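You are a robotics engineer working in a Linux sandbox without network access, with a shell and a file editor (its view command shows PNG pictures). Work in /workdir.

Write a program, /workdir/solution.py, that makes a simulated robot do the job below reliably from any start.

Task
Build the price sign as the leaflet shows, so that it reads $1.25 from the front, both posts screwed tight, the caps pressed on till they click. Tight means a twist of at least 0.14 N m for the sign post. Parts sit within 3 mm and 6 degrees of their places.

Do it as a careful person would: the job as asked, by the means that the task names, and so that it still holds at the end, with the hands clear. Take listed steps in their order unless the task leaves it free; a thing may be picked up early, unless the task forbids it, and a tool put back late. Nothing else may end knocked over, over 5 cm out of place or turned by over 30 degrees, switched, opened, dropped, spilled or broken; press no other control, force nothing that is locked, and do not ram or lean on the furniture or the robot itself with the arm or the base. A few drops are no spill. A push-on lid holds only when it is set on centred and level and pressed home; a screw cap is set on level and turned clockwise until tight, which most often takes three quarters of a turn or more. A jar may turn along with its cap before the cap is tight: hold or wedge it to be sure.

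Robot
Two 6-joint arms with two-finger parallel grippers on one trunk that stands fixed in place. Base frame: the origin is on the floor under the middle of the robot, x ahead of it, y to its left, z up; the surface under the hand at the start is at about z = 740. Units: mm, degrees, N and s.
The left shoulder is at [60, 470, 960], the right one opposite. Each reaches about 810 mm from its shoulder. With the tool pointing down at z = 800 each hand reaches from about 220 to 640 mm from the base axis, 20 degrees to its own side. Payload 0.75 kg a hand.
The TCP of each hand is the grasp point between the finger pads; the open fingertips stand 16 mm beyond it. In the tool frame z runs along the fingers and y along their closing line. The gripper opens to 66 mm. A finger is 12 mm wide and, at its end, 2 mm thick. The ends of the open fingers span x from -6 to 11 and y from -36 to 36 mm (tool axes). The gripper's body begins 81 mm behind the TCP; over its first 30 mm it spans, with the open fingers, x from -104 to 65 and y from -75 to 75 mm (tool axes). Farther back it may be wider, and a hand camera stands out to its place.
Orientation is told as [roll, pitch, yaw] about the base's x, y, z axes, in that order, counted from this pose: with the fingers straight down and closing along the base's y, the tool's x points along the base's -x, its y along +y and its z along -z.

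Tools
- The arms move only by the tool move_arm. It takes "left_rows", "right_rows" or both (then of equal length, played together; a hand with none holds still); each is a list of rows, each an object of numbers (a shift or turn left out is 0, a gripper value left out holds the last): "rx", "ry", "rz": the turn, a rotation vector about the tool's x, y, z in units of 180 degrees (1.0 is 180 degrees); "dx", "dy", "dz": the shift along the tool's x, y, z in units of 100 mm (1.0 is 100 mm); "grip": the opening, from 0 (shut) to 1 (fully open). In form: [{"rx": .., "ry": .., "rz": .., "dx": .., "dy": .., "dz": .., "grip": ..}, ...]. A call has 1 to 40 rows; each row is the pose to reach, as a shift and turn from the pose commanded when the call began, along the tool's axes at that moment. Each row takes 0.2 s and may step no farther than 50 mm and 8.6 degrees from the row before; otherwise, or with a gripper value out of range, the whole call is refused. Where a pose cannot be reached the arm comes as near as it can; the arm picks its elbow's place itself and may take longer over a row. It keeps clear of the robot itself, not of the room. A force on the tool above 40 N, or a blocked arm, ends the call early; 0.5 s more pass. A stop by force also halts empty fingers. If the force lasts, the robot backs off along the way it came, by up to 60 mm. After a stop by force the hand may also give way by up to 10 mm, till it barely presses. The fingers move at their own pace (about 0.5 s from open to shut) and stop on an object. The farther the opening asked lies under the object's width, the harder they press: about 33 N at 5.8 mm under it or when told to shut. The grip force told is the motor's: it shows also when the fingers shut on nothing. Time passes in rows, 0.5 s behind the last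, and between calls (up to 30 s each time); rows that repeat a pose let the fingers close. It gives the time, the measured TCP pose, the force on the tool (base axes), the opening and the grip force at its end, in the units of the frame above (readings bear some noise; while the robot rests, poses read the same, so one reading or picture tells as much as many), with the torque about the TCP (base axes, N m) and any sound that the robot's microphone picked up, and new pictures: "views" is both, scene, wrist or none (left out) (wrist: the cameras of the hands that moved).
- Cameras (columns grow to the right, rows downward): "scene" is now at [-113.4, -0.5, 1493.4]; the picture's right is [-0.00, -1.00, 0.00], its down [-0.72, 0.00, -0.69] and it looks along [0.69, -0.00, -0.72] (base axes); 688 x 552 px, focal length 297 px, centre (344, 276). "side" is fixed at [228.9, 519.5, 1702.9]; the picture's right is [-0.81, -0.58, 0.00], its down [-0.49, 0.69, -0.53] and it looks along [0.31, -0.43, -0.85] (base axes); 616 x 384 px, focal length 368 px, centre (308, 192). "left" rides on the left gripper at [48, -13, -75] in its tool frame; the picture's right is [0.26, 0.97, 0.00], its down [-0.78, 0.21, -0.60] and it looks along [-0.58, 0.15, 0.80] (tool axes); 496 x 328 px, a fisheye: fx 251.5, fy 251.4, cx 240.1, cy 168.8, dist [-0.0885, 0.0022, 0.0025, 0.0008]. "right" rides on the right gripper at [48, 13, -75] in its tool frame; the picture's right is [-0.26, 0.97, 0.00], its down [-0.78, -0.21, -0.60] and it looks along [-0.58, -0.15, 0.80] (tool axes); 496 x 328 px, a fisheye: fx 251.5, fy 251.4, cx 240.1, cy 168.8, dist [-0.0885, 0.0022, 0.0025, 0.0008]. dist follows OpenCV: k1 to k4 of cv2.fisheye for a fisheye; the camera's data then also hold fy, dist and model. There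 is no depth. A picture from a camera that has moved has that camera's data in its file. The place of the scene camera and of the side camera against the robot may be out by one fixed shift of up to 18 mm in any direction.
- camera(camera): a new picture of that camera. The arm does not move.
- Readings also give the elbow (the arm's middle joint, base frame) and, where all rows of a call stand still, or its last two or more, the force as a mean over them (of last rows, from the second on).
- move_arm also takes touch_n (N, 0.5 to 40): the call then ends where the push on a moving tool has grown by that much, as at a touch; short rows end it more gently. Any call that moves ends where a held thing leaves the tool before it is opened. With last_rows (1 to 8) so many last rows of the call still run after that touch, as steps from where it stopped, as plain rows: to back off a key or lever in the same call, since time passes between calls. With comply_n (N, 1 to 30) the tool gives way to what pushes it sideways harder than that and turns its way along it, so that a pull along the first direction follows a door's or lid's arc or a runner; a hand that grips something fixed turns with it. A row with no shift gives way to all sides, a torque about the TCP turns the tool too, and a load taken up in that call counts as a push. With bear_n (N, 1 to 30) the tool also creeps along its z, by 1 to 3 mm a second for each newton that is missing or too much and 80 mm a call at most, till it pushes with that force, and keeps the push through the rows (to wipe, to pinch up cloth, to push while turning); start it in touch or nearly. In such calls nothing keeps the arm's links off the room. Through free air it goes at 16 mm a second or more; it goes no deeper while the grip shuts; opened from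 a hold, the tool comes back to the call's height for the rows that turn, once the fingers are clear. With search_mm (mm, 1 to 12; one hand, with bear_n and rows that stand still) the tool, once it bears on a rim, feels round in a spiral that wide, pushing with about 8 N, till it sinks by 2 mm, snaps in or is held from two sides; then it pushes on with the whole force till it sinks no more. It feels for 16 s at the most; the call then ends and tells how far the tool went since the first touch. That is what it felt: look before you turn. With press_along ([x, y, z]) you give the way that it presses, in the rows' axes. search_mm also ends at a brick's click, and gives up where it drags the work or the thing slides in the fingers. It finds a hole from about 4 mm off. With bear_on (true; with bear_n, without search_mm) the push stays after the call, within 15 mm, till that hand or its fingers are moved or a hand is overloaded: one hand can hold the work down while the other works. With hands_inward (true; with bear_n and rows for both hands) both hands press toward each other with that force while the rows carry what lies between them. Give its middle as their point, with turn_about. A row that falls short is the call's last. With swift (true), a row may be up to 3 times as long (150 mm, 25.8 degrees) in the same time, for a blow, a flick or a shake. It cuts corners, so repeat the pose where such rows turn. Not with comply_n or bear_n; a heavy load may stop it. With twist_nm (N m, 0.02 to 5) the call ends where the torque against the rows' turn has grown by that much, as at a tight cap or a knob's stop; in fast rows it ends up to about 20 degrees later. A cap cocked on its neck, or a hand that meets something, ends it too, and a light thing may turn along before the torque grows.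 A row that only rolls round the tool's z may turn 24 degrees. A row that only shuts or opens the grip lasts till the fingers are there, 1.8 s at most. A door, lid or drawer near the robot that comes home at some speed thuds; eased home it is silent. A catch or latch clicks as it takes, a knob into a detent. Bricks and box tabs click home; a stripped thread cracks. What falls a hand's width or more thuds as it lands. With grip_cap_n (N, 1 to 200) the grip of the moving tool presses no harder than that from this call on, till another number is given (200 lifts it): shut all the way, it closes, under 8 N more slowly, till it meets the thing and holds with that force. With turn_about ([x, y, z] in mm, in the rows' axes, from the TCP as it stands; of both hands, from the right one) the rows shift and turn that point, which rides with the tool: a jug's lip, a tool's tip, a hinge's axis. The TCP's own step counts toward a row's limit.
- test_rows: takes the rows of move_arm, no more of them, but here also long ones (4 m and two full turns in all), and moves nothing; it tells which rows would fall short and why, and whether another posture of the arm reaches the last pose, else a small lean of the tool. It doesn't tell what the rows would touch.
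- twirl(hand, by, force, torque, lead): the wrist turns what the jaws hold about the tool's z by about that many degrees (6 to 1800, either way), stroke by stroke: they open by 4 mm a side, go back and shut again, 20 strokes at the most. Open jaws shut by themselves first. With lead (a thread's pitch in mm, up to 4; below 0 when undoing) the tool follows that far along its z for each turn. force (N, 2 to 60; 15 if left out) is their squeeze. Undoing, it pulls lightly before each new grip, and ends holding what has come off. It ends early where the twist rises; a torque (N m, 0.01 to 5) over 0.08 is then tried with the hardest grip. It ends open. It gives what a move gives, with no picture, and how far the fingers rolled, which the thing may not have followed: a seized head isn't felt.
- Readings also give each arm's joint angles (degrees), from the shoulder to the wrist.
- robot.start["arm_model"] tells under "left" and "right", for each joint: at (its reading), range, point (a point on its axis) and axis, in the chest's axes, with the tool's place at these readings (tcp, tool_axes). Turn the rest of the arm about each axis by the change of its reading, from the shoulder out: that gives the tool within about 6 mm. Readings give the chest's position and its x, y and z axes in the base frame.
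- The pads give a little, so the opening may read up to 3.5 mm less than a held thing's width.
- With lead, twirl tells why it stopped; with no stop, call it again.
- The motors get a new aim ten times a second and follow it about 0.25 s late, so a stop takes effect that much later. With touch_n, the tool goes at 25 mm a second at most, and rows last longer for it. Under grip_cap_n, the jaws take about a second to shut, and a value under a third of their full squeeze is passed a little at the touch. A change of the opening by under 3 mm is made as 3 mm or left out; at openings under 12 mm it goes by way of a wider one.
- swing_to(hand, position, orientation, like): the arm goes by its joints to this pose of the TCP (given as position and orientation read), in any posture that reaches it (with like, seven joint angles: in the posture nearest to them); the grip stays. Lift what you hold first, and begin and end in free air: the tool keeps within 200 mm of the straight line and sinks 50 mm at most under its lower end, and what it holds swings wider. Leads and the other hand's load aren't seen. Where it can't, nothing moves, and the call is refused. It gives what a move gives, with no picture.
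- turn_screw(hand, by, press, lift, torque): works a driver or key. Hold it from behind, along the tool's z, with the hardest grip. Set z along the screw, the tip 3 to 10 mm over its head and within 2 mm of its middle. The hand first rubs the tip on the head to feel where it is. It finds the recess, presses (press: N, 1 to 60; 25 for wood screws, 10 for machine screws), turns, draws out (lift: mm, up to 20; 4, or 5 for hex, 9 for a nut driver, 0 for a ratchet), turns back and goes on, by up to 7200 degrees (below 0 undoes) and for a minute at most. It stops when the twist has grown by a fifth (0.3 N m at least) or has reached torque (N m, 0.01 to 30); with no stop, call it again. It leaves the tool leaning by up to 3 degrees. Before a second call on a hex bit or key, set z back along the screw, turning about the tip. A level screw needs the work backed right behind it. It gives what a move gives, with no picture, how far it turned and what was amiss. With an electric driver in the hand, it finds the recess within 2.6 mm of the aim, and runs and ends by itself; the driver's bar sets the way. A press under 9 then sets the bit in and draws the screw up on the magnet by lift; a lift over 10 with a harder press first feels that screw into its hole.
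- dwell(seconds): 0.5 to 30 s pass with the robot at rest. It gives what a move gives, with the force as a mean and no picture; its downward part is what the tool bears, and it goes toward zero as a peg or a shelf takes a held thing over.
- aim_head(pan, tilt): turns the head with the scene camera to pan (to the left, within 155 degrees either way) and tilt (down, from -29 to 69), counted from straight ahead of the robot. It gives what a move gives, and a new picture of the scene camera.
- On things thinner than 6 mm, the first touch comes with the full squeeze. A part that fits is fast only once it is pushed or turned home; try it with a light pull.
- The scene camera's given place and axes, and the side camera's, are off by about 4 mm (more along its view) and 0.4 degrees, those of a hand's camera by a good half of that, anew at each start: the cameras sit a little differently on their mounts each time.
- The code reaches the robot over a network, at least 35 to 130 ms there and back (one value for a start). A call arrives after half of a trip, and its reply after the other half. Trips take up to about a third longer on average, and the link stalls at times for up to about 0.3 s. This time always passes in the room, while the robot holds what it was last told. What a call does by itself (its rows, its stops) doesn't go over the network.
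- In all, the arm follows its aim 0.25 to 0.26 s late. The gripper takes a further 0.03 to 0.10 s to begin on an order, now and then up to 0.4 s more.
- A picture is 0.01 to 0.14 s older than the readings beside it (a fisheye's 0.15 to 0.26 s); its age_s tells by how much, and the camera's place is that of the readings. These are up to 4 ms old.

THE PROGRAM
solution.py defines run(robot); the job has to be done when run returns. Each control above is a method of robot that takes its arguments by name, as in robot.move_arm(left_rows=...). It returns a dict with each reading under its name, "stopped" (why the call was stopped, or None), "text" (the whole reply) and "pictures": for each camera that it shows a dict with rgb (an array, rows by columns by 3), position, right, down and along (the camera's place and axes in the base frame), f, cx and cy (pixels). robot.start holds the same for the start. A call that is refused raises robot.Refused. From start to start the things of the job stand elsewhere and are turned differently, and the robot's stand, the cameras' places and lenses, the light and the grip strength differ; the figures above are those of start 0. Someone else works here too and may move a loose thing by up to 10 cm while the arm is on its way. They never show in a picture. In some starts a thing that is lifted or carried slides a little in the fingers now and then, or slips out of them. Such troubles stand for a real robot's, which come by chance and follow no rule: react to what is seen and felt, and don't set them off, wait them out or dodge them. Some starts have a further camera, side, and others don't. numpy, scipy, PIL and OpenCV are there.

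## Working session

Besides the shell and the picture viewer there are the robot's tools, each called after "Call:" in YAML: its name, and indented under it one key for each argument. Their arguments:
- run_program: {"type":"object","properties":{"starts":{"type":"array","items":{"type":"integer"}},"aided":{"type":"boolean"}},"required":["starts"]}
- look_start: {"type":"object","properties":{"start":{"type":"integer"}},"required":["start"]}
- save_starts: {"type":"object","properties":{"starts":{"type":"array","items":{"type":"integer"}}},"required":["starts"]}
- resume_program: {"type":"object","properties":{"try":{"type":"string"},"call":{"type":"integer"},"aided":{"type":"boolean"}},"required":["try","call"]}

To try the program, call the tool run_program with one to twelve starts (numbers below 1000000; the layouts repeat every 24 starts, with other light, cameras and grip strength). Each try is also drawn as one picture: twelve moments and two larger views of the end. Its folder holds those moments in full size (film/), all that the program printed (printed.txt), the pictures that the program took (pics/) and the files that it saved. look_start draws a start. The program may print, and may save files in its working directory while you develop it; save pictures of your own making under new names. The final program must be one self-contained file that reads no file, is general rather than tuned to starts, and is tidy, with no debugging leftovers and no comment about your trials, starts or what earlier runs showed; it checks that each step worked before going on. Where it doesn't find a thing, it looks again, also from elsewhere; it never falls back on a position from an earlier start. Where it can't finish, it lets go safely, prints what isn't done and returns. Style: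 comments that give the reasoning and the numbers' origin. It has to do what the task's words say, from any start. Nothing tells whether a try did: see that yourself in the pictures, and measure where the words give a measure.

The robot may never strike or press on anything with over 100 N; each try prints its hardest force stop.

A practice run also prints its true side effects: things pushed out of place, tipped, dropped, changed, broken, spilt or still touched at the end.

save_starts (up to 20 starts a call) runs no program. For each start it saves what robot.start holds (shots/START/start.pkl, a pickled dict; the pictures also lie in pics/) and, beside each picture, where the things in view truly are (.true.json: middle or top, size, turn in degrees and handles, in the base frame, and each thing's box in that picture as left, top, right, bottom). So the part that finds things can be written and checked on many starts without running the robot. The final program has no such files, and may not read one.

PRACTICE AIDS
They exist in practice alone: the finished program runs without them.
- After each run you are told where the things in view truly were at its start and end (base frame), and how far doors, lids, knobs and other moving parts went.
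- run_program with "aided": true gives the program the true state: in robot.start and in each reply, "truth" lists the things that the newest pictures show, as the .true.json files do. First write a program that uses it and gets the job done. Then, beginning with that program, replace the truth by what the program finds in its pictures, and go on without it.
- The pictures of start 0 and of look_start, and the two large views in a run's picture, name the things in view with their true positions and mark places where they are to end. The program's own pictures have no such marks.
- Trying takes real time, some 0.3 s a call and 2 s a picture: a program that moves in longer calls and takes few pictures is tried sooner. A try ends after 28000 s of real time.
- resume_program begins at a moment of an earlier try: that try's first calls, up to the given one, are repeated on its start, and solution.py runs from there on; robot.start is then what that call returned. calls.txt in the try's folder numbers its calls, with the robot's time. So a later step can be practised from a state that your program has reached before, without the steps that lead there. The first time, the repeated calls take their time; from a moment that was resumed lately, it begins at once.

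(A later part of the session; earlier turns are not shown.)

```bash
cd /workdir && cat src/a_geom.py src/b_shapes.py
```

```text
import itertools

import cv2
import numpy as np
from scipy.spatial import ConvexHull
from scipy.spatial.transform import Rotation

# ---------------------------------------------------------------------------
# Poses and the arms' kinematics. Lengths are mm, angles degrees, poses 4 x 4.
# ---------------------------------------------------------------------------

HANDS = ("left", "right")
OTHER = {"left": "right", "right": "left"}
TABLE = 740.0
DOWN = np.diag([-1.0, 1.0, -1.0])  # the tool's axes at orientation [0, 0, 0]
UP = np.array([0.0, 0.0, 1.0])

# Link lengths: robot.start["arm_model"] turned back to zero readings.
SHOULDER = {"left": np.array([60.0, 470.0, 960.0]), "right": np.array([60.0, -470.0, 960.0])}
ROLL_SIGN = {"left": -1.0, "right": 1.0}
UPPER_ARM = np.array([59.6, 0.0, 300.0])
FOREARM = 300.0
WRIST_TO_TCP = 199.8


def rot_x(a):
    c, s = np.cos(np.radians(a)), np.sin(np.radians(a))
    return np.array([[1, 0, 0], [0, c, -s], [0, s, c]])


def rot_y(a):
    c, s = np.cos(np.radians(a)), np.sin(np.radians(a))
    return np.array([[c, 0, s], [0, 1, 0], [-s, 0, c]])


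def rot_z(a):
    c, s = np.cos(np.radians(a)), np.sin(np.radians(a))
    return np.array([[c, -s, 0], [s, c, 0], [0, 0, 1]])


def turn(vector):
    return cv2.Rodrigues(np.radians(np.asarray(vector, float)))[0]


def turn_of(R):
    skew = np.array([R[2, 1] - R[1, 2], R[0, 2] - R[2, 0], R[1, 0] - R[0, 1]]) / 2
    sine, cosine = np.linalg.norm(skew), (np.trace(R) - 1) / 2
    if cosine < -0.9:
        return Rotation.from_matrix(R).as_rotvec(degrees=True)
    return np.degrees(skew * (np.arctan2(sine, cosine) / sine if sine > 1e-9 else 1.0))


def pose(p=(0, 0, 0), R=None):
    T = np.eye(4)
    T[:3, 3] = p
    if R is not None:
        T[:3, :3] = R
    return T


def nudge(x):
    """The pose of a shift x[:3] and a turn x[3:]."""
    return pose(x[:3], turn(x[3:]))


def gap(A, B):
    """Shift and turn from A to B, in A's axes."""
    D = inverse(A) @ B
    return np.r_[D[:3, 3], turn_of(D[:3, :3])]


def inverse(T):
    return pose(-T[:3, :3].T @ T[:3, 3], T[:3, :3].T)


def carry(T, points):
    return np.asarray(points, float) @ T[:3, :3].T + T[:3, 3]


def shifted(T, by):
    return pose(T[:3, 3] + by, T[:3, :3])


def between(A, B, share):
    return A @ nudge(gap(A, B) * share)


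def standing(x, y, yaw=0.0, z=TABLE):
    return pose((x, y, z), rot_z(yaw))


def yaw_of(T):
    return np.degrees(np.arctan2(T[1, 0], T[0, 0]))


def lean_of(T):
    return np.degrees(np.arccos(np.clip(T[2, 2], -1, 1)))


def wrap(angle, period=360.0):
    return (angle + period / 2) % period - period / 2


def unit(v):
    v = np.asarray(v, float)
    return v / np.maximum(np.linalg.norm(v, axis=-1, keepdims=True), 1e-12)


def length(v):
    return np.linalg.norm(v, axis=-1)


def tool_axes(yaw=0.0, pitch=0.0):
    """Fingers down and turned by yaw, then tipped about their closing line to point along yaw."""
    return rot_z(yaw) @ rot_y(-pitch) @ DOWN


def forward(hand, q):
    """The tool's pose at the six joint angles q."""
    s = ROLL_SIGN[hand]
    R = rot_z(s * q[0]) @ rot_y(q[1])
    p = SHOULDER[hand] + R @ UPPER_ARM
    R = R @ rot_y(q[2])
    p = p + R[:, 2] * FOREARM
    R = R @ rot_z(s * q[3]) @ rot_y(q[4]) @ rot_z(s * q[5])
    return pose(p + R[:, 2] * WRIST_TO_TCP, R)


def joints(hand, T):
    """Joint angles for a tool pose (elbow up, wrist bent down), or None beyond reach."""
    s = ROLL_SIGN[hand]
    w = T[:3, 3] - T[:3, 2] * WRIST_TO_TCP - SHOULDER[hand]
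    upper, crank = length(UPPER_ARM), np.arctan2(UPPER_ARM[0], UPPER_ARM[2])
    cosine = (w @ w - upper ** 2 - FOREARM ** 2) / (2 * upper * FOREARM)
    if abs(cosine) >= 1:
        return None
    bend = np.arccos(cosine)
    swing = np.degrees(np.arctan2(w[1], w[0]))
    shoulder = np.degrees(np.arctan2(np.hypot(w[0], w[1]), w[2]) - crank
                          - np.arctan2(FOREARM * np.sin(bend), upper + FOREARM * cosine))
    elbow = np.degrees(bend + crank)
    M = (rot_z(swing) @ rot_y(shoulder + elbow)).T @ T[:3, :3]
    return np.array([s * swing, shoulder, elbow, s * np.degrees(np.arctan2(M[1, 2], M[0, 2])),
                     np.degrees(np.arccos(np.clip(M[2, 2], -1, 1))),
                     s * np.degrees(np.arctan2(M[2, 1], -M[2, 0]))])


def read_pose(reply, hand):
    R = Rotation.from_euler("xyz", reply[hand + "_orientation"], degrees=True).as_matrix() @ DOWN
    return pose(reply[hand + "_position"], R)


# ---------------------------------------------------------------------------
# Shapes: the edges that a thing shows and the solids with which it hides others.
# ---------------------------------------------------------------------------

BLUE, YELLOW, RED, DARK, WHITE, CHROME, SLATE = range(7)
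EDGE_STEP = 2.0


class Shape:
    """Edge samples (point, tangent, the normals of the two faces, stuff, is a hole's rim),
    upright round bodies, whose outline depends on the viewpoint, and hiding solids."""

    def __init__(self):
        self.edges = np.zeros((0, 14))
        self.rounds = np.zeros((0, 7))  # x, y, radius, z, the normal's radial and z part, stuff
        self.hulls = []
        self.drums = []

    def _add(self, points, tangents, first, second, stuff, hole=False):
        n = len(points)
        parts = [np.broadcast_to(v, (n, 3)) for v in (points, tangents, first, second)]
        self.edges = np.vstack([self.edges, np.hstack(parts + [np.tile([stuff, hole], (n, 1))])])

    def line(self, a, b, first, second, stuff, hole=False):
        a, b = np.array(a, float), np.array(b, float)
        n = max(1, int(length(b - a) / EDGE_STEP) - 1)
        shares = (np.arange(n) + 1) / (n + 1)
        self._add(a + shares[:, None] * (b - a), unit(b - a), unit(first), unit(second), stuff, hole)

    def rim(self, x, y, z, radius, facing, stuff, hole=False):
        a = np.linspace(0, 2 * np.pi, max(16, int(2 * np.pi * radius / EDGE_STEP)), endpoint=False)
        out = np.c_[np.cos(a), np.sin(a), 0 * a]
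        self._add(out * radius + (x, y, z), np.cross(UP, out), UP * facing, -out if hole else out, stuff, hole)

    def box(self, low, high, stuff):
        corners, axes = np.array([low, high], float), np.eye(3)
        for i, j, k in ((0, 1, 2), (1, 2, 0), (2, 0, 1)):
            for u, v in itertools.product((0, 1), repeat=2):
                ends = corners.copy()
                ends[:, j], ends[:, k] = corners[u, j], corners[v, k]
                self.line(*ends, axes[j] * (2 * u - 1), axes[k] * (2 * v - 1), stuff)
        return self.solid(list(itertools.product(*corners.T)))

    def solid(self, corners):
        self.hulls.append(np.unique(ConvexHull(corners).equations.round(6), axis=0))
        return self

    def slot(self, x, y, z, long, wide, stuff):
        for s in (-1, 1):
            self.line((x - long / 2, y + s * wide / 2, z), (x + long / 2, y + s * wide / 2, z),
                      UP, (0, -s, 0), stuff, True)
            self.line((x + s * long / 2, y - wide / 2, z), (x + s * long / 2, y + wide / 2, z),
                      UP, (-s, 0, 0), stuff, True)

    def lathe(self, x, y, profile, stuff):
        """A smooth round surface through the (radius, z) points of profile, listed upward."""
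        profile = np.array(profile, float)
        along = unit(np.gradient(profile, axis=0))
        n = len(profile)
        self.rounds = np.vstack([self.rounds, np.c_[np.tile([x, y], (n, 1)), profile, along[:, 1], -along[:, 0],
                                                    np.full(n, stuff)]])

    def drum(self, x, y, radius, low, high, stuff):
        heights = np.linspace(low, high, max(4, int((high - low) / EDGE_STEP) + 1))[1:-1]
        self.lathe(x, y, [(radius, z) for z in heights], stuff)
        self.rim(x, y, low, radius, -1, stuff)
        self.rim(x, y, high, radius, 1, stuff)
        self.drums.append((x, y, radius, low, high))
        return self

    def plate(self, outline, thick, stuff):
        """A card standing in the x-z plane; outline runs anticlockwise seen from the front (-y)."""
        points = np.array([(x, 0, z) for x, z in outline], float)
        half = np.array([0, thick / 2, 0])
        for a, b in zip(points, np.roll(points, -1, axis=0)):
            out = np.array([b[2] - a[2], 0, a[0] - b[0]])
            for s in (-1, 1):
                self.line(a + s * half, b + s * half, (0, s, 0), out, stuff)
        return self

    def seen_from(self, eye):
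        """Edges facing the eye: points, tangents, outward directions, stuff, kind (0 outline, 1 crease, 2 hole)."""
        P, T, A, B = (self.edges[:, i:i + 3] for i in (0, 3, 6, 9))
        sight = unit(eye - P)
        a, b = np.sum(A * sight, 1), np.sum(B * sight, 1)
        hole = self.edges[:, 13] > 0
        keep = np.where(hole, a > 0.15, np.maximum(a, b) > 0.02)
        kind = np.where(hole, 2, np.minimum(a, b) > 0.02)
        # Across a crease or a hole's rim "outward" points from the first face to the second.
        out = np.where((kind == 0)[:, None], A + B, B - A * (kind == 1)[:, None])
        found = [np.c_[P, T, out, self.edges[:, 12], kind][keep]]
        x, y, radius, z, radial, rising, stuff = self.rounds.T
        far, bearing = np.hypot(eye[0] - x, eye[1] - y), np.arctan2(eye[1] - y, eye[0] - x)
        cosine = (radial * radius + rising * (z - eye[2])) / np.maximum(radial * far, 1e-6)
        for s in (-1, 1):
            angle = bearing + s * np.arccos(np.clip(cosine, -1, 1))
            P = np.c_[x + radius * np.cos(angle), y + radius * np.sin(angle), z]
            N = np.c_[radial * np.cos(angle), radial * np.sin(angle), rising]
            found.append(np.c_[P, unit(np.cross(N, eye - P)), N, stuff, 0 * z][np.abs(cosine) < 1])
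        return np.vstack(found)

    def hides(self, eye, points, grow):
        """Which of the points lie behind or in a solid that is grown by so many mm."""
        ray = points - eye
        ray = np.where(np.abs(ray) < 1e-9, 1e-9, ray)
        hidden = np.zeros(len(points), bool)
        for faces in self.hulls:
            rate = ray @ faces[:, :3].T
            t = (grow - faces[:, :3] @ eye - faces[:, 3]) / np.where(rate == 0, 1e-12, rate)
            enter, leave = np.where(rate < 0, t, -np.inf).max(1), np.where(rate < 0, np.inf, t).min(1)
            hidden |= (enter < np.minimum(leave, 1)) & (leave > 0)
        for x, y, radius, low, high in self.drums:
            offset = eye[:2] - (x, y)
            a, b = np.sum(ray[:, :2] ** 2, 1), ray[:, :2] @ offset
            square = b * b - a * (offset @ offset - (radius + grow) ** 2)
            root = np.sqrt(np.maximum(square, 0))
            t = np.stack([(low - grow - eye[2]) / ray[:, 2], (high + grow - eye[2]) / ray[:, 2]])
            enter, leave = np.maximum(t.min(0), (-b - root) / a), np.minimum(t.max(0), (-b + root) / a)
            hidden |= (square > 0) & (enter < np.minimum(leave, 1)) & (leave > 0)
        return hidden
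```

```bash
cd /workdir && cat src/c_view.py src/d_hand.py
```

```text
# ---------------------------------------------------------------------------
# Pictures, and fitting shapes to the edges in them.
# ---------------------------------------------------------------------------

def ramp(value, low, high):
    return np.clip((value - low) / (high - low), 0.0, 1.0)


def traits(rgb):
    """For each stuff a number that is high on it; ratios, so that the light's strength drops out."""
    r, g, b = rgb[..., 0], rgb[..., 1], rgb[..., 2]
    blue = (b - r) / (b + r + 20)
    dark = -np.log((r + g + b) / 3 + 12)
    return np.stack([blue, (np.minimum(r, g) - b) / (g + b + 20), (r - np.maximum(g, b)) / (r + g + 20),
                     dark, np.log(np.minimum(r, b) + 12), 0 * r, blue + 0.3 * dark], -1)


class View:
    """One picture with its lens."""

    def __init__(self, picture):
        self.rgb = np.asarray(picture["rgb"], np.float32)
        self.height, self.width = self.rgb.shape[:2]
        self.smooth = cv2.GaussianBlur(self.rgb, (0, 0), 0.6)
        self.f = np.array([picture["f"], picture.get("fy", picture["f"])])
        self.dist = picture.get("dist")
        self.centre = np.array([picture["cx"], picture["cy"]]) - (0.5 if self.dist is None else 0.0)
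        u, _, v = np.linalg.svd(np.array([picture["right"], picture["down"], picture["along"]], float).T)
        self.given = pose(picture["position"], u @ v)
        self.usable = np.zeros((self.height, self.width), bool)
        self.usable[3:-3, 3:-3] = True
        if self.dist is not None:
            rows, columns = np.mgrid[:self.height, :self.width]
            self.usable &= np.hypot(columns - self.centre[0], rows - self.centre[1]) < 245  # the image circle

    def _bent(self, angle):
        return angle * np.polyval(np.r_[self.dist[::-1], 1.0], angle * angle)

    def project(self, P):
        if self.dist is None:
            return P[..., :2] / np.maximum(P[..., 2:], 1e-3) * self.f + self.centre
        radius = np.maximum(length(P[..., :2]), 1e-9)
        angle = np.minimum(np.arctan2(radius, P[..., 2]), 1.5)
        return P[..., :2] * (self._bent(angle) / radius)[..., None] * self.f + self.centre

    def rays(self, pixels):
        d = (np.asarray(pixels, float) - self.centre) / self.f
        if self.dist is None:
            return unit(np.concatenate([d, np.ones_like(d[..., :1])], -1))
        angles = np.linspace(0, 1.5, 600)
        angle = np.interp(length(d), self._bent(angles), angles)[..., None]
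        return np.concatenate([unit(d) * np.sin(angle), np.cos(angle)], -1)

    def sees(self, pixels):
        u, v = np.round(pixels).astype(int).T
        inside = (u >= 0) & (u < self.width) & (v >= 0) & (v < self.height)
        return inside & self.usable[np.clip(v, 0, self.height - 1), np.clip(u, 0, self.width - 1)]

    def sample(self, image, pixels):
        pixels = pixels.astype(np.float32)
        return cv2.remap(image, pixels[..., 0], pixels[..., 1], cv2.INTER_LINEAR, borderMode=cv2.BORDER_REPLICATE)


class Outline:
    """The edge samples of one shape as a view should show them, and the edges found across each."""

    def __init__(self, view, shape, place, hiders=(), spacing=3.0):
        """place and the hiders' places are poses in the camera's frame."""
        self.view = view
        found = shape.seen_from(inverse(place)[:3, 3])
        P = carry(place, found[:, :3])
        pixels = view.project(P)
        keep = (P[:, 2] > 5) & view.sees(pixels)
        for other, where in ((shape, place), *hiders):
            back = inverse(where)
            keep[keep] = ~other.hides(back[:3, 3], carry(back, P[keep]), -0.25 if other is shape else 0.4)
        along = view.project(P + found[:, 3:6] @ place[:3, :3].T * 0.1) - pixels
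        keep &= length(along) * 10 * length(P) / view.f[0] > 0.2  # an edge seen end-on has no direction
        # One sample to a cell, as close neighbours tell the same.
        index = np.flatnonzero(keep)
        index = index[np.argsort(found[index, 10], kind="stable")]
        cells = np.floor(pixels[index] / spacing).astype(int)
        index = index[np.unique(cells[:, 0] * 4096 + cells[:, 1], return_index=True)[1]]
        found, P, self.pixels, along = found[index], P[index], pixels[index], unit(along[index])
        normal = np.c_[along[:, 1], -along[:, 0]]
        outward = view.project(P + found[:, 6:9] @ place[:3, :3].T * 0.1) - self.pixels
        self.normal = normal * np.where(np.sum(normal * outward, 1) < 0, -1, 1)[:, None]
        self.points, self.stuff, self.kind = found[:, :3], found[:, 9].astype(int), found[:, 10].astype(int)
        # Pixels along the normal for each mm and degree that the shape moves in its own axes.
        slope = np.stack([np.sum((view.project(P + axis * 0.1) - self.pixels) * self.normal, 1) * 10
                          for axis in place[:3, :3].T], 1)
        self.slope = np.c_[slope, np.radians(np.cross(self.points, slope))]

    def search(self, reach):
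        """For each sample the four likeliest edges within reach pixels: offsets and weights."""
        n, view = len(self.pixels), self.view
        self.offsets, self.weights = np.zeros((n, 4)), np.zeros((n, 4))
        if not n:
            return self
        steps = np.arange(-reach - 2.5, reach + 2.6, 0.5)
        line = self.pixels[:, None] + steps[None, :, None] * self.normal[:, None]
        side = (self.normal[:, ::-1] * (1, -1))[:, None]
        colour = sum(view.sample(view.smooth, line + k * side) for k in (-1.2, 0, 1.2)) / 3
        rise = length(colour[:, 2:] - colour[:, :-2]) / np.sqrt(3)
        before, middle, after = rise[:, 2:-4], rise[:, 3:-3], rise[:, 4:-2]
        inner, outer = colour[:, 1:-7], colour[:, 7:-1]
        curve = np.minimum(before - 2 * middle + after, -1e-6)
        offsets = steps[4:-4] + np.clip((before - after) / (4 * curve), -0.25, 0.25)
        weights = ramp(middle / np.sqrt((inner + outer).mean(2) / 2 + 25), 0.12, 0.7)
        weights *= (middle >= before) & (middle > after) & view.sees(line[:, 4:-4].reshape(-1, 2)).reshape(n, -1)
        weights *= self._agreement(inner, outer)
        best = np.argsort(-weights, axis=1)[:, :4]
        self.offsets, self.weights = np.take_along_axis(offsets, best, 1), np.take_along_axis(weights, best, 1)
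        return self

    def _agreement(self, inner, outer):
        """How well the colours on both sides of an edge suit the sample's stuff and kind."""
        stuff, kind = self.stuff[:, None], self.kind[:, None]
        inside, outside = traits(inner), traits(outer)
        own_in, own_out = (np.take_along_axis(t, stuff[..., None], 2)[..., 0] for t in (inside, outside))
        # Per stuff: the trait's value from which it is that stuff, and its drop at a clear outline.
        start = np.array([0.0, 0.25, 0.22, -5.0, 4.0, -9.0, -1.75])[stuff]
        width = np.array([0.12, 0.15, 0.12, 0.35, 0.4, 1.0, 0.12])[stuff]
        drop = np.array([0.12, 0.15, 0.12, 0.25, 0.2, 1.0, 0.1])[stuff]
        is_in, is_out = ramp(own_in, start, start + width), ramp(own_out, start, start + width)
        outline = np.where(stuff == CHROME, 0.7, is_in * (0.15 + 0.85 * ramp(own_in - own_out, 0.2 * drop, drop)))
        crease = 0.5 * is_in * is_out
        hole = is_in * ramp(outside[..., DARK] - inside[..., DARK], 0.05, 0.25)
        return np.choose(kind, [outline, crease, hole])


CLUTTER = 0.08  # the weight of "no edge of mine is here"


def edge_likelihood(offsets, weights, moved, sigma):
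    return weights * np.exp(-0.5 * ((offsets - moved[..., None]) / sigma) ** 2)


def settle(slope, offsets, weights, mean, spread, start, sigmas, noise):
    """Expectation-maximisation: the step x, drawn from (mean, spread), that puts the samples on edges.
    Gives x, its covariance and a score."""
    x, prior = start, np.linalg.inv(spread)
    for sigma in sigmas:
        like = edge_likelihood(offsets, weights, slope @ x, sigma)
        share = like / (CLUTTER + like.sum(1, keepdims=True)) / max(noise, sigma) ** 2
        firmness = prior + (slope * share.sum(1)[:, None]).T @ slope
        x = np.linalg.solve(firmness, prior @ mean + slope.T @ (share * offsets).sum(1))
    like = edge_likelihood(offsets, weights, slope @ x, sigmas[-1])
    # Neighbouring samples are not independent, so the evidence is counted at a third.
    score = np.log1p(like.sum(1) / CLUTTER).sum() / 3 - 0.5 * (x - mean) @ prior @ (x - mean)
    return x, np.linalg.inv(firmness), score


def best_start(slope, offsets, weights, spread, noise, tries=1500):
    """The best of many random steps from the prior, each of the most promising ones settled first."""
    rng = np.random.default_rng(0)
    steps = rng.standard_normal((tries, len(spread))) * rng.uniform(0.3, 1.3, (tries, 1))
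    steps[0] = 0
    penalty = 0.5 * np.sum(steps ** 2, 1)
    steps = steps @ np.linalg.cholesky(spread).T
    few = rng.permutation(len(slope))[:160]
    like = edge_likelihood(offsets[few], weights[few], steps @ slope[few].T, 2.5).sum(2)
    scores = np.log1p(like / CLUTTER).sum(1) / 3 - penalty
    zero = np.zeros(len(spread))
    results = [settle(slope, offsets, weights, zero, spread, steps[i], (3, 2.5, 2, 1.5, 1.2, 1, 0.8, 0.8), noise)
               for i in {0, *np.argsort(-scores)[:12]}]
    return max(results, key=lambda result: result[2])[0]


# ---------------------------------------------------------------------------
# The gripper. A finger's points are (x, distance from its pad, z) in the tool's frame,
# triangulated from the hand cameras' pictures at several openings.
# ---------------------------------------------------------------------------

MOUNT = {"left": pose((48.0, -13.0, -75.0), rot_z(75.15) @ rot_x(-36.64)),
         "right": pose((48.0, 13.0, -75.0), rot_z(104.85) @ rot_x(-36.64))}
FULL_OPENING = 66.0
# Straight stretches of a finger's outline: from, to, outward direction.
FINGER_LINES = (((9.22, 3.52, 13.99), (17.89, 21.85, -28.78), (0.5, 0.7, 0.5)),
                ((9.57, 0.11, 16.99), (-0.41, 0.0, 16.71), (0.0, -1.0, 0.5)),
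                ((-0.95, 0.0, 17.12), (-13.9, 3.59, -18.5), (-0.5, -1.0, 0.0)),
                ((-15.59, 4.06, -23.38), (-24.9, 6.68, -49.33), (-0.5, -1.0, 0.0)))
FINGER_BLADE = ((9.6, 0, 17), (-0.6, 0, 17), (9, 2.3, 17), (-0.6, 2.3, 17), (20, 26, -38), (-20, 26, -38),
                (21, 4, -40), (-33, 8, -72), (21, 6, -72), (21, 27, -72), (-33, 27, -72))
FINGER_KNUCKLE = [(20 + 9.5 * np.cos(a), y, -51 + 9.5 * np.sin(a)) for a in np.arange(10) * np.pi / 5 for y in (5, 26)]


def finger_shape(side):
    shape, mirror = Shape(), np.array([1.0, side, 1.0])
    for a, b, out in FINGER_LINES:
        to_eye = unit(MOUNT["left"][:3, 3] * (1, 0, 1) - a)
        shape.line(a * mirror, b * mirror, (0.3 * unit(out) + to_eye) * mirror, (0.3 * unit(out) - to_eye) * mirror,
                   DARK)
    return shape


FINGER_OUTLINE = {side: finger_shape(side) for side in (-1, 1)}
FINGER_SOLID = {side: Shape().solid(np.array(FINGER_BLADE) * (1, side, 1)).solid(np.array(FINGER_KNUCKLE) * (1, side, 1))
                for side in (-1, 1)}
# The body behind the fingers, as the robot's description gives it, with the camera and the wrist.
PALM_SOLID = (Shape().solid(list(itertools.product((-104, 65), (-75, 75), (-111, -72))))
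              .solid(list(itertools.product((-60, 65), (-45, 45), (-230, -111)))))


def hand_solids(tool, opening, palm=True):
    parts = [(FINGER_SOLID[side], tool @ pose((0, side * opening / 2, 0))) for side in (-1, 1)]
    return parts + [(PALM_SOLID, tool)] if palm else parts


def mask_fingers(view, mount, opening):
    """Takes the camera's own fingers, with a margin of about 3 pixels, out of the usable picture."""
    rows, columns = np.mgrid[0:view.height:2, 0:view.width:2]
    far = view.rays(np.c_[columns.ravel(), rows.ravel()] + 0.5) * 500
    hidden = np.zeros(len(far), bool)
    for shape, place in hand_solids(inverse(mount), opening, palm=False):
        back = inverse(place)
        hidden |= shape.hides(back[:3, 3], carry(back, far), 0.3)
    hidden = cv2.dilate(hidden.reshape(rows.shape).astype(np.uint8), np.ones((3, 3), np.uint8))
    view.usable &= np.kron(hidden, np.ones((2, 2), np.uint8))[:view.height, :view.width] == 0
```

```bash
cd /workdir && cat dev.py bundle.py bundle2.py t3.py t2.py src/explib.py src/rec.py tile.py zoom.py
```

```text
import pickle, zlib, glob, sys, json, time
import numpy as np
np.set_printoptions(precision=2, suppress=True, linewidth=200)
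def source(upto='zz'):
    return ''.join(open(f).read() for f in sorted(glob.glob('/workdir/src/[a-z]_*.py')) if f.split('/')[-1] < upto)
def loadlog(d):
    return pickle.loads(zlib.decompress(open(d + '/log.pkz', 'rb').read()))
def draw(view, outlines, scale=2, gamma=0.7, crop=None):
    import cv2
    im = (255 * (view.rgb[..., ::-1] / 255) ** gamma).astype(np.uint8)
    im[~view.usable] = (im[~view.usable] * 0.6 + np.array([40, 0, 40])).astype(np.uint8)
    im = cv2.resize(im, None, fx=scale, fy=scale, interpolation=cv2.INTER_CUBIC)
    for o in outlines:
        ok = (o.weights * (np.abs(o.offsets) < 1.0)).max(1) > 0.15 if hasattr(o, 'weights') and len(o.pixels) else np.ones(len(o.pixels), bool)
        for p, g in zip(o.pixels, ok):
            cv2.circle(im, tuple(np.round(((p + .5) * scale - .5) * 16).astype(int)), 12, (0, 255, 0) if g else (255, 0, 255), -1, cv2.LINE_AA, 4)
    if crop is not None:
        x, y, w, h = crop; im = im[int(y * scale):int((y + h) * scale), int(x * scale):int((x + w) * scale)]
    return im
def sheet(ims, cols, out='/workdir/v/a.png'):
    import cv2
    H = max(i.shape[0] for i in ims); W = max(i.shape[1] for i in ims)
    ims = [cv2.copyMakeBorder(i, 0, H - i.shape[0], 0, W - i.shape[1], 0) for i in ims]
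    while len(ims) % cols: ims.append(np.zeros_like(ims[0]))
    cv2.imwrite(out, np.vstack([np.hstack(ims[i:i + cols]) for i in range(0, len(ims), cols)]))
from dev import *; exec(source())
from scipy.spatial import cKDTree
G0={'bh': 14.5, 'bl': 132.0, 'bw': 47.5, 'sx': 112, 'sy': 7.5, 'sr': 4.5, 'sr2': 4.0, 'sh': 27, 'sly': -32.6, 'sll': 42.55, 'slw': 5.45, 'tl': 97.65, 'tw': 10.51, 'te': 6.91, 'tn': 8.0, 'tsw': 7, 't1': 73.99, 't2': 33.09, 'tsl': 37.12, 'tsp': 21.36, 'gl': 97.53, 'gw': 10.77, 'ge': 4.37, 'gn': 8.0, 'gsx': 49.97, 'gsl': 32.67, 'gsw': 5.46, 'p1': 39.88, 'p2': 113.85, 'pr2': 6.3, 'pr3': 3.77, 'pr1': 13.0, 'rl': 109.79, 'rw': 17.48, 'rh': 16.51, 'rh2': 48.64, 'rw2': 17.7, 'rl2': 109.67}
def shapes(g):
    class A: pass
    a=A(); a.__dict__.update(g); S={}
    b=Shape().box((-a.bl,-a.bw,0),(a.bl,a.bw,a.bh),BLUE); b.slot(0,a.sly,a.bh,a.sll,a.slw,BLUE)
    for s in (-1,1): b.drum(s*a.sx,a.sy,a.sr,a.bh,a.sh,CHROME); b.drum(s*a.sx,a.sy,a.sr2,a.sh,30,CHROME)
    S['sign base']=b
    for n,H,l,w,e,nk in (('tile rail',20,a.tl,a.tw,a.te,a.tn),('grooved rail',22,a.gl,a.gw,a.ge,a.gn)):
        r=Shape().box((-l,-w,0),(l,w,H),DARK)
        for s in (-1,1):
            r.drum(s*a.sx,0,12,0,H,DARK); r.rim(s*a.sx,0,H,e,1,DARK,True); r.solid(list(itertools.product((s*90,s*108),(-nk,nk),(0,H+.3))))
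        if H==20:
            for x in (-a.t1,-a.t2,a.t2,a.t1): r.slot(x,0,H,a.tsl,a.tsw,DARK)
            r.slot(0,0,H,a.tsp,a.tsw,DARK)
        else:
            for s in (-1,1): r.slot(s*a.gsx,0,H,a.gsl,a.gsw,DARK)
        S[n]=r
    S['sign post']=Shape().drum(0,0,a.pr1,0,a.p1,CHROME).drum(0,0,a.pr2,a.p1,a.p2,CHROME).drum(0,0,a.pr3,a.p2,146,CHROME)
    r=Shape().box((-a.rl,-a.rw,0),(a.rl,a.rw,a.rh),SLATE).box((-a.rl2,65-a.rw2,0),(a.rl2,65+a.rw2,a.rh2),SLATE)
    for x,w in ((-78,18),(-26,18),(26,18),(78,10)): r.box((x-w,-3,4),(x+w,3,76),YELLOW)
    for x in (-52,0,52): r.box((x-18,62,36),(x+18,68,108),YELLOW)
    S['rack']=r
    return S
def truths(s):
    T={}
    for f in glob.glob(f'shots/{s}/pics/*.true.json'):
        for t in json.load(open(f))['things']: T[(t['name'],tuple(t['centre']))]=t
    out=[]
    for (n,c),t in T.items():
        if n in('sign base','tile rail','grooved rail','sign post'): out.append([n,standing(c[0],c[1],t['yaw'])])
        if n=='five tile': out.append(['rack',standing(588,c[1]-78,-90)])
    return out
GG,MX=pickle.load(open('mounts.pkl','rb'))
def mount(s,h): return pose((48,-13 if h=='left' else 13,-75),MOUNT[h][:3,:3])@nudge(MX[(s,h)])
def views():
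    out=[]
    for tag,h,L,cmd,pic in pickle.load(open('runs/004_start5/log.pkl','rb')): out.append((5,h,L,pic))
    for s in (9,13,23,17):
        last=None
        for c,kw,r in loadlog(f'runs/005_start{s}')[1:]:
            if c=='note': continue
            if 'clock' in r: last=r
            if c=='camera' and kw['camera'] in HANDS: out.append((s,kw['camera'],last,r['pictures'][kw['camera']]))
    return out
def outlines(V,C,things,S,reach):
    Ci=inverse(C); O=[]
    for i,(n,T) in enumerate(things):
        o=Outline(V,S[n],Ci@T,[(S[m],Ci@U) for j,(m,U) in enumerate(things) if j!=i]).search(reach); o.pl=Ci@T; o.i=i; o.n=n
        if len(o.pixels): O.append(o)
    return O
def stack(O):
    sl=[o.slope@np.array([gap(o.pl,inverse(nudge(e*1e-2))@o.pl)*100 for e in np.eye(6)]).T for o in O]
    return np.vstack(sl),np.vstack([o.offsets for o in O]),np.vstack([o.weights for o in O])
if __name__=='__main__':
    S=shapes(G0); res=[]; ims=[]
    for s,h,L,pic in views():
        V=View(pic); M=mount(s,h); mask_fingers(V,M,L[h+'_grip_width']); T=read_pose(L,h); C=T@M; th=truths(s)
        if sum(len(o.pixels) for o in outlines(V,C,th,S,3))<100: continue
        for reach,sp in ((40,(8,3)),(12,(3,1)),(4,(3,1)),(3,(3,1))):
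            O=outlines(V,C,th,S,reach); sl,of,we=stack(O); P0=np.diag(np.repeat(sp,3)**2.)
            st=best_start(sl,of,we,P0,1.0,6000) if reach>5 else np.zeros(6)
            dx,_,sc=settle(sl,of,we,np.zeros(6),P0,st,(2,1.5,1,1,1),1.0); C=C@nudge(dx)
        O=outlines(V,C,th,S,3); sl,of,we=stack(O); ok=((we*(np.abs(of)<1)).max(1)>0.15).mean()
        Tt=C@inverse(M); print(s,h,len(sl),'%.2f'%ok,Tt[:3,3]-T[:3,3],turn_of(Tt[:3,:3]@T[:3,:3].T),gap(T,Tt)[3:])
        res.append((s,h,L,pic,C,ok)); ims.append(draw(V,O,1))
    pickle.dump(res,open('views.pkl','wb')); sheet(ims[0:30:2]+ims[40:41],4)
from bundle import *
res=pickle.load(open('views.pkl','rb')); res=[r for r in res if r[5]>0.5]; print(len(res))
g=dict(G0); names=[k for k in g if k not in('bl','bw','pr1','tn','gn')]
TH={s:truths(s) for s in {r[0] for r in res}}; TH0={s:[T.copy() for _,T in TH[s]] for s in TH}
Vs=[]
for s,h,L,pic,C,ok in res:
    V=View(pic); mask_fingers(V,mount(s,h),L[h+'_grip_width']); Vs.append(V)
Cs=[r[4] for r in res]; cams=sorted({r[:2] for r in res}); K={c:np.zeros(3) for c in cams}
oi={}; n=len(names)
for s in TH:
    for i in range(len(TH[s])): oi[s,i]=n; n+=3
ki={c:n+3*j for j,c in enumerate(cams)}; n+=3*len(cams); c0=n; n+=6*len(res)
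for it,sig in enumerate((1.5,1,1,.7,.7,.6,.6)):
    S=shapes(g); SP={k:shapes({**g,k:g[k]+0.25}) for k in names}
    H=np.eye(n)*1e-3; b=np.zeros(n); tot=[]; OO=[]
    for j in range(len(names)): H[j,j]+=1
    for (s,i),ix in oi.items():
        e=gap(TH0[s][i],TH[s][i][1])[[0,1,5]]; w=np.full(3,1/0.3**2 if TH[s][i][0]!='rack' else 1e4); H[range(ix,ix+3),range(ix,ix+3)]+=w; b[ix:ix+3]-=w*e
    for c,ix in ki.items():
        w=1/np.array([5,.3,.3])**2; H[range(ix,ix+3),range(ix,ix+3)]+=w; b[ix:ix+3]-=w*K[c]
    for v,(r,V) in enumerate(zip(res,Vs)):
        k=K[r[:2]]; V.f=np.array([251.5,251.4])+k[0]; V.centre=np.array([240.1,168.8])+k[1:]
        O=outlines(V,Cs[v],TH[r[0]],S,5); OO.append(O)
        for o in O:
            like=edge_likelihood(o.offsets,o.weights,np.zeros(len(o.pixels)),sig); sh=like/(CLUTTER+like.sum(1,keepdims=True)); wt=sh.sum(1); e=(sh*o.offsets).sum(1)/np.maximum(wt,1e-6)
            eye=inverse(o.pl)[:3,3]; f0=S[o.n].seen_from(eye); t0=cKDTree(f0[:,:3]); mine=f0[t0.query(o.points)[1]]
            J=[];ix=[]
            for j,k in enumerate(names):
                A,B=SP[k][o.n],S[o.n]
                if A.edges.shape==B.edges.shape and A.rounds.shape==B.rounds.shape and np.allclose(A.edges,B.edges) and np.allclose(A.rounds,B.rounds): continue
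                f1=A.seen_from(eye); key=lambda f:np.c_[f[:,:3],3*np.abs(f[:,3:6]),2*f[:,6:9]]
                d=f1[cKDTree(key(f1)).query(key(mine))[1],:3]-o.points; d-=mine[:,3:6]*np.sum(d*mine[:,3:6],1)[:,None]; d[length(d)>0.4]=0
                J.append(np.sum(d*o.slope[:,:3],1)/0.25); ix.append(j)
            J+=list(o.slope[:,[0,1,5]].T); ix+=range(oi[r[0],o.i],oi[r[0],o.i]+3)
            J+=[np.sum((o.pixels-V.centre)*o.normal,1)/251.5,o.normal[:,0],o.normal[:,1]]; ix+=range(ki[r[:2]],ki[r[:2]]+3)
            J+=list(stack([o])[0].T); ix+=range(c0+6*v,c0+6*v+6)
            J=np.array(J).T; H[np.ix_(ix,ix)]+=(J*wt[:,None]).T@J; b[ix]+=J.T@(wt*e); tot.append(np.c_[wt,e])
    d=np.linalg.solve(H,b)*1.0
    for j,k in enumerate(names): g[k]+=d[j]*1
    for (s,i),ix in oi.items(): TH[s][i][1]=TH[s][i][1]@nudge([d[ix],d[ix+1],0,0,0,d[ix+2]])
    for c,ix in ki.items(): K[c]=K[c]+d[ix:ix+3]
    for v in range(len(res)): Cs[v]=Cs[v]@nudge(d[c0+6*v:c0+6*v+6])
    t=np.vstack(tot); print(it,np.sqrt((t[:,0]*t[:,1]**2).sum()/t[:,0].sum()),t[:,0].mean())
print({k:round(float(v),2) for k,v in g.items()}); print(K)
Sg=np.linalg.inv(H)
pickle.dump((g,TH,[(r[0],r[1],r[2],r[3],C,Sg[c0+6*v:c0+6*v+6,c0+6*v:c0+6*v+6]) for v,(r,C) in enumerate(zip(res,Cs))],K),open('bundle.pkl','wb'))
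sheet([draw(Vs[i],OO[i],2) for i in (3,11,20,22,23,26)],2)
from bundle import *
g,TH,res,K=pickle.load(open('bundle.pkl','rb'))
for s,h,L,pic,C,Sg in res:
    if s in (5,9) :
        T=read_pose(L,h); Tt=C@inverse(mount(s,h)); q=joints(h,T)
        print(s,h[0],q.round(0),Tt[:3,3]-T[:3,3],turn_of(Tt[:3,:3]@T[:3,:3].T),gap(T,Tt)[3:],'dq',joints(h,Tt)-q,np.sqrt(np.diag(Sg))[[0,3]])
from dev import *; exec(source())
from scipy.optimize import least_squares
def M0(h): return pose((48,-13 if h=='left' else 13,-74.5),Rotation.from_euler('xyz',[-36.64,0,75.15 if h=='left' else 104.85],degrees=True).as_matrix())
data=[]
for s in range(24):
    d=pickle.load(open(f'shots/{s}/start.pkl','rb'))
    for h in HANDS: data.append(((s,h),View(d['pictures'][h]),d[h+'_grip_width']))
for s in (9,13,23,17):
    for c,kw,r in loadlog(f'runs/005_start{s}')[1:]:
        if c=='move_arm' and r['pictures']:
            for h,p in r['pictures'].items():
                if r[h+'_grip_width']>10: data.append(((s,h),View(p),r[h+'_grip_width']))
keys=sorted({k for k,_,_ in data})
G=np.array([[9.2,0.8,13.5],[19,17,-30],[9.2,0.2,14],[0.7,0,11.7],[-0.5,0,9],[-6,0,-20],[-7,0,-25],[-12,0,-52.]])
def finger(G,s):
    S=Shape(); m=np.array([1,s,1])
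    for a,b,out in ((0,1,(0.5,0.7,0.5)),(2,3,(0,-1,0.5)),(4,5,(-0.5,-1,0)),(6,7,(-0.5,-1,0))):
        o=unit(out); e=unit(np.array([48,0,-75])-G[a])
        S.line(G[a]*m,G[b]*m,(0.3*o+e)*m,(0.3*o-e)*m,DARK)
    return S
X={k:np.zeros(6) for k in keys}
P0=np.diag(np.array([2,2,2,.25,.25,.25])**2)
def outl(k,V,w,G,x,reach):
    C=inverse(M0(k[1])@nudge(x)); O=[]
    for s in (-1,1):
        near = s==(-1 if k[1]=='left' else 1)
        S=finger(G,s)
        if near and w<60: S.edges=S.edges[S.edges[:,1]*s>0.7]
        pl=C@pose((0,s*w/2,0)); o=Outline(V,S,pl).search(reach); o.pl=pl; o.s=s; O.append(o)
    return O
def stack(O):
    sl=[]
    for o in O:
        J=np.array([gap(o.pl,inverse(nudge(e*1e-2))@o.pl)*100 for e in np.eye(6)]).T
        sl.append(o.slope@J)
    return np.vstack(sl),np.vstack([o.offsets for o in O]),np.vstack([o.weights for o in O])
for it in range(6):
    rows=[]
    for k in keys:
        for rep in range(2):
            O=sum([outl(k,V,w,G,X[k],14 if it==0 and rep==0 else 4) for kk,V,w in data if kk==k],[]); sl,of,we=stack(O)
            st=best_start(sl,of,we,P0,1.0) if it==0 and rep==0 else np.zeros(6)
            dx,_,sc=settle(sl,of,we,-X[k],P0,st,(2,1.5,1,1,1),1.0); X[k]=X[k]+dx
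        O=sum([outl(k,V,w,G,X[k],3) for kk,V,w in data if kk==k],[]); sl,of,we=stack(O)
        like=edge_likelihood(of,we,np.zeros(len(of)),1.5 if it<3 else 0.8); sh=like/(CLUTTER+like.sum(1,keepdims=True)); wt=sh.sum(1); res=(sh*of).sum(1)/np.maximum(wt,1e-6)
        JG=[]
        for o in O:
            p=o.points*np.array([1,o.s,1]); J=np.zeros((len(p),8,3)); best=np.full(len(p),9.)
            for a in (0,2,4,6):
                d=G[a+1]-G[a]; t=(p-G[a])@d/(d@d); e=length(p-G[a]-t[:,None]*d); m=(e<1e-3)&(t>0)&(t<1)
                g=o.slope[:,:3]*np.array([1,o.s,1]); J[m,a]=(g*(1-t[:,None]))[m]; J[m,a+1]=(g*t[:,None])[m]
            JG.append(J.reshape(len(p),24))
        rows.append((k,np.vstack(JG),sl,res,wt))
    n=24+6*len(keys); H=np.zeros((n,n)); g=np.zeros(n); H[:24,:24]+=np.eye(24)/3**2
    for i in (10,13): H[i,i]+=100; g[i]+=100*(0-G.ravel()[i])
    for i,(k,JG,sl,res,wt) in enumerate(rows):
        ix=np.r_[0:24,24+6*i:30+6*i]; J=np.c_[JG,sl]; H[np.ix_(ix,ix)]+=(J*wt[:,None]).T@J; g[ix]+=J.T@(wt*res)
        H[np.ix_(ix[24:],ix[24:])]+=np.linalg.inv(P0); g[ix[24:]]-=np.linalg.inv(P0)@X[k]
    d=np.linalg.solve(H,g); G=G+d[:24].reshape(8,3)
    for i,k in enumerate(keys): X[k]=X[k]+d[24+6*i:30+6*i]
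    R=np.concatenate([r[3] for r in rows]); W=np.concatenate([r[4] for r in rows]); print(it,np.sqrt((W*R*R).sum()/W.sum()),W.mean())
print(G); A=np.array([X[k] for k in keys]); print(A[::2].mean(0),A[1::2].mean(0),A.std(0),np.abs(A).max(0))
pickle.dump((G,X),open('mounts.pkl','wb'))
sheet([draw(V,outl(k,V,w,G,X[k],3),2,0.6,(80,70,300,258)) for k,V,w in [data[i] for i in (0,3,8,48,49,50)]],3)
import numpy as np, cv2, json, pickle, time
from scipy.spatial.transform import Rotation as Rot
R0 = np.diag([-1.0, 1.0, -1.0])
def rpy2R(o): return Rot.from_euler('xyz', o, degrees=True).as_matrix() @ R0
def R2rpy(R): return Rot.from_matrix(R @ R0.T).as_euler('xyz', degrees=True)
class Bot:
    def __init__(s, robot):
        s.r = robot; s.last = robot.start
        s.cmd = {h: s.read(h) for h in ('left', 'right')}
    def read(s, h): return np.array(s.last[h + '_position'], float), rpy2R(s.last[h + '_orientation'])
    def go(s, h, p, R=None, grip=None, step=40, rstep=7.5, hold=0, **kw):
        p = np.array(p, float)
        while True:
            p0, Q = s.cmd[h]
            R_ = Q if R is None else R
            d = Q.T @ (p - p0); rv = Rot.from_matrix(Q.T @ R_).as_rotvec()
            n = max(1, int(np.ceil(max(np.linalg.norm(d) / step, np.degrees(np.linalg.norm(rv)) / rstep))))
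            m = min(n, 40 - hold)
            rows = []
            for i in range(1, m + 1):
                f = i / n
                row = dict(zip(('dx', 'dy', 'dz'), (d * f / 100).tolist())); row.update(zip(('rx', 'ry', 'rz'), (rv * f / np.pi).tolist()))
                if grip is not None: row['grip'] = grip
                rows.append(row)
            rows += [rows[-1]] * hold
            s.last = s.r.move_arm(**{h + '_rows': rows}, **kw)
            f = m / n
            s.cmd[h] = (p0 + Q @ d * f, Q @ Rot.from_rotvec(rv * f).as_matrix())
            if s.last['stopped']:
                print('STOP', s.last['stopped']); s.cmd[h] = s.read(h); return s.last
            if m == n: return s.last
    def show(s, h, tag=''):
        L = s.last
        print(tag, 't', L['clock'], 'cmd', np.round(s.cmd[h][0], 1), np.round(R2rpy(s.cmd[h][1]), 1), 'read', L[h + '_position'], L[h + '_orientation'], 'F', L[h + '_contact_force'], 'T', L[h + '_torque'], 'w', L[h + '_grip_width'], L[h + '_grasp_force'], 'q', L[h + '_joint angles'])
def things(d): 
    t = d['truth']
    return t
def Rx(a): c, s = np.cos(np.radians(a)), np.sin(np.radians(a)); return np.array([[1, 0, 0], [0, c, -s], [0, s, c]])
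def Ry(a): c, s = np.cos(np.radians(a)), np.sin(np.radians(a)); return np.array([[c, 0, s], [0, 1, 0], [-s, 0, c]])
def Rz(a): c, s = np.cos(np.radians(a)), np.sin(np.radians(a)); return np.array([[c, -s, 0], [s, c, 0], [0, 0, 1]])
SH = {'left': np.array([60., 470, 960]), 'right': np.array([60., -470, 960])}
SG = {'left': -1, 'right': 1}
def fk(h, q):
    s = SG[h]
    R = Rz(s * q[0]) @ Ry(q[1]); p = SH[h] + R @ [59.6, 0, 300]
    R = R @ Ry(q[3]); p = p + R @ [0, 0, 300.]
    R = R @ Rz(s * q[4]) @ Ry(q[5]) @ Rz(s * q[6])
    return p + R @ [0, 0, 199.8], R
def ik(h, p, R):
    s = SG[h]; w = np.array(p) - R[:, 2] * 199.8 - SH[h]
    a = np.degrees(np.arctan2(w[1], w[0])); r = np.hypot(w[0], w[1]); D = np.linalg.norm(w)
    L1 = np.hypot(59.6, 300); off = np.degrees(np.arctan2(59.6, 300))
    c = (D * D - L1 * L1 - 300 * 300) / (2 * L1 * 300)
    if c > 1: return None
    e = np.degrees(np.arccos(c))
    q2 = np.degrees(np.arctan2(r, w[2]) - np.arctan2(300 * np.sin(np.radians(e)), L1 + 300 * c)) - off
    q4 = e + off
    M = (Rz(a) @ Ry(q2 + q4)).T @ R
    q6 = np.degrees(np.arccos(np.clip(M[2, 2], -1, 1))); q5 = np.degrees(np.arctan2(M[1, 2], M[0, 2])); q7 = np.degrees(np.arctan2(M[2, 1], -M[2, 0]))
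    return np.array([s * a, q2, 0, q4, s * q5, q6, s * q7])
def down(yaw=0, tilt=0, tdir=None):
    "tool down with yaw; then tilted so that it points toward azimuth tdir"
    if tdir is None: tdir = yaw
    return Rz(tdir) @ Ry(-tilt) @ Rz(-tdir) @ Rz(yaw) @ R0
def truth(d):
    T = {}
    for t in d['truth']: T.setdefault(t['name'], []).append(t)
    return T
def goto(b, h, p, R, n=2, **kw):
    p = np.array(p, float)
    views = kw.pop('views', None)
    r = b.go(h, p, R, **kw)
    for i in range(n):
        pr, Rr = b.read(h); pc, Rc = b.cmd[h]
        r = b.go(h, pc + (p - pr), R @ Rr.T @ Rc, hold=1)
    if views: r = b.r.camera(camera=h)
    return r
class Recorder:
    """development only: logs every call"""
    def __init__(s, robot):
        s._r = robot; s.start = robot.start; s.Refused = robot.Refused; s.log = [('start', {}, robot.start)]
    def __getattr__(s, name):
        f = getattr(s._r, name)
        def g(**kw):
            r = f(**kw); s.log.append((name, kw, r)); return r
        return g
    def note(s, tag, data): s.log.append(('note', tag, data))
    def save(s):
        import pickle, zlib
        open('log.pkz', 'wb').write(zlib.compress(pickle.dumps(s.log), 1))
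import sys, cv2, numpy as np
# usage: tile.py out cols scale rot files...
out, cols, sc, rot = sys.argv[1], int(sys.argv[2]), float(sys.argv[3]), int(sys.argv[4])
ims=[]
for f in sys.argv[5:]:
    im=cv2.imread(f)
    if rot: im=im[::-1,::-1].copy()
    im=cv2.resize(im,None,fx=sc,fy=sc,interpolation=cv2.INTER_CUBIC if sc>1 else cv2.INTER_AREA)
    cv2.putText(im,f.split('/')[-1][:-4],(3,14),0,0.5,(0,255,0),1)
    ims.append(im)
H=max(i.shape[0] for i in ims);W=max(i.shape[1] for i in ims)
ims=[cv2.copyMakeBorder(i,0,H-i.shape[0],0,W-i.shape[1],0) for i in ims]
while len(ims)%cols: ims.append(np.zeros_like(ims[0]))
cv2.imwrite(out,np.vstack([np.hstack(ims[i:i+cols]) for i in range(0,len(ims),cols)]))
import sys, cv2, numpy as np
# zoom.py out scale gamma file:x0,y0,w,h ...  (unrotated pixel coords, with ticks)
out, sc, gam = sys.argv[1], int(sys.argv[2]), float(sys.argv[3]); ims=[]
for a in sys.argv[4:]:
    f,b=a.split(':'); x0,y0,w,h=map(int,b.split(','))
    im=cv2.imread(f)[y0:y0+h,x0:x0+w]; im=(255*(im/255.)**gam).astype(np.uint8)
    im=cv2.resize(im,None,fx=sc,fy=sc,interpolation=cv2.INTER_CUBIC)
    st=10 if sc>=5 else 20
    for x in range(-(-x0//st)*st,x0+w,st):
        X=int((x-x0+.5)*sc); cv2.line(im,(X,0),(X,6),(0,255,0)); cv2.putText(im,str(x),(X-12,17),0,0.35,(0,255,0))
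    for y in range(-(-y0//st)*st,y0+h,st):
        Y=int((y-y0+.5)*sc); cv2.line(im,(0,Y),(6,Y),(0,255,0)); cv2.putText(im,str(y),(8,Y+4),0,0.35,(0,255,0))
    ims.append(im)
H=max(i.shape[0] for i in ims)
cv2.imwrite(out,np.hstack([cv2.copyMakeBorder(i,0,H-i.shape[0],0,4,0) for i in ims]))
```

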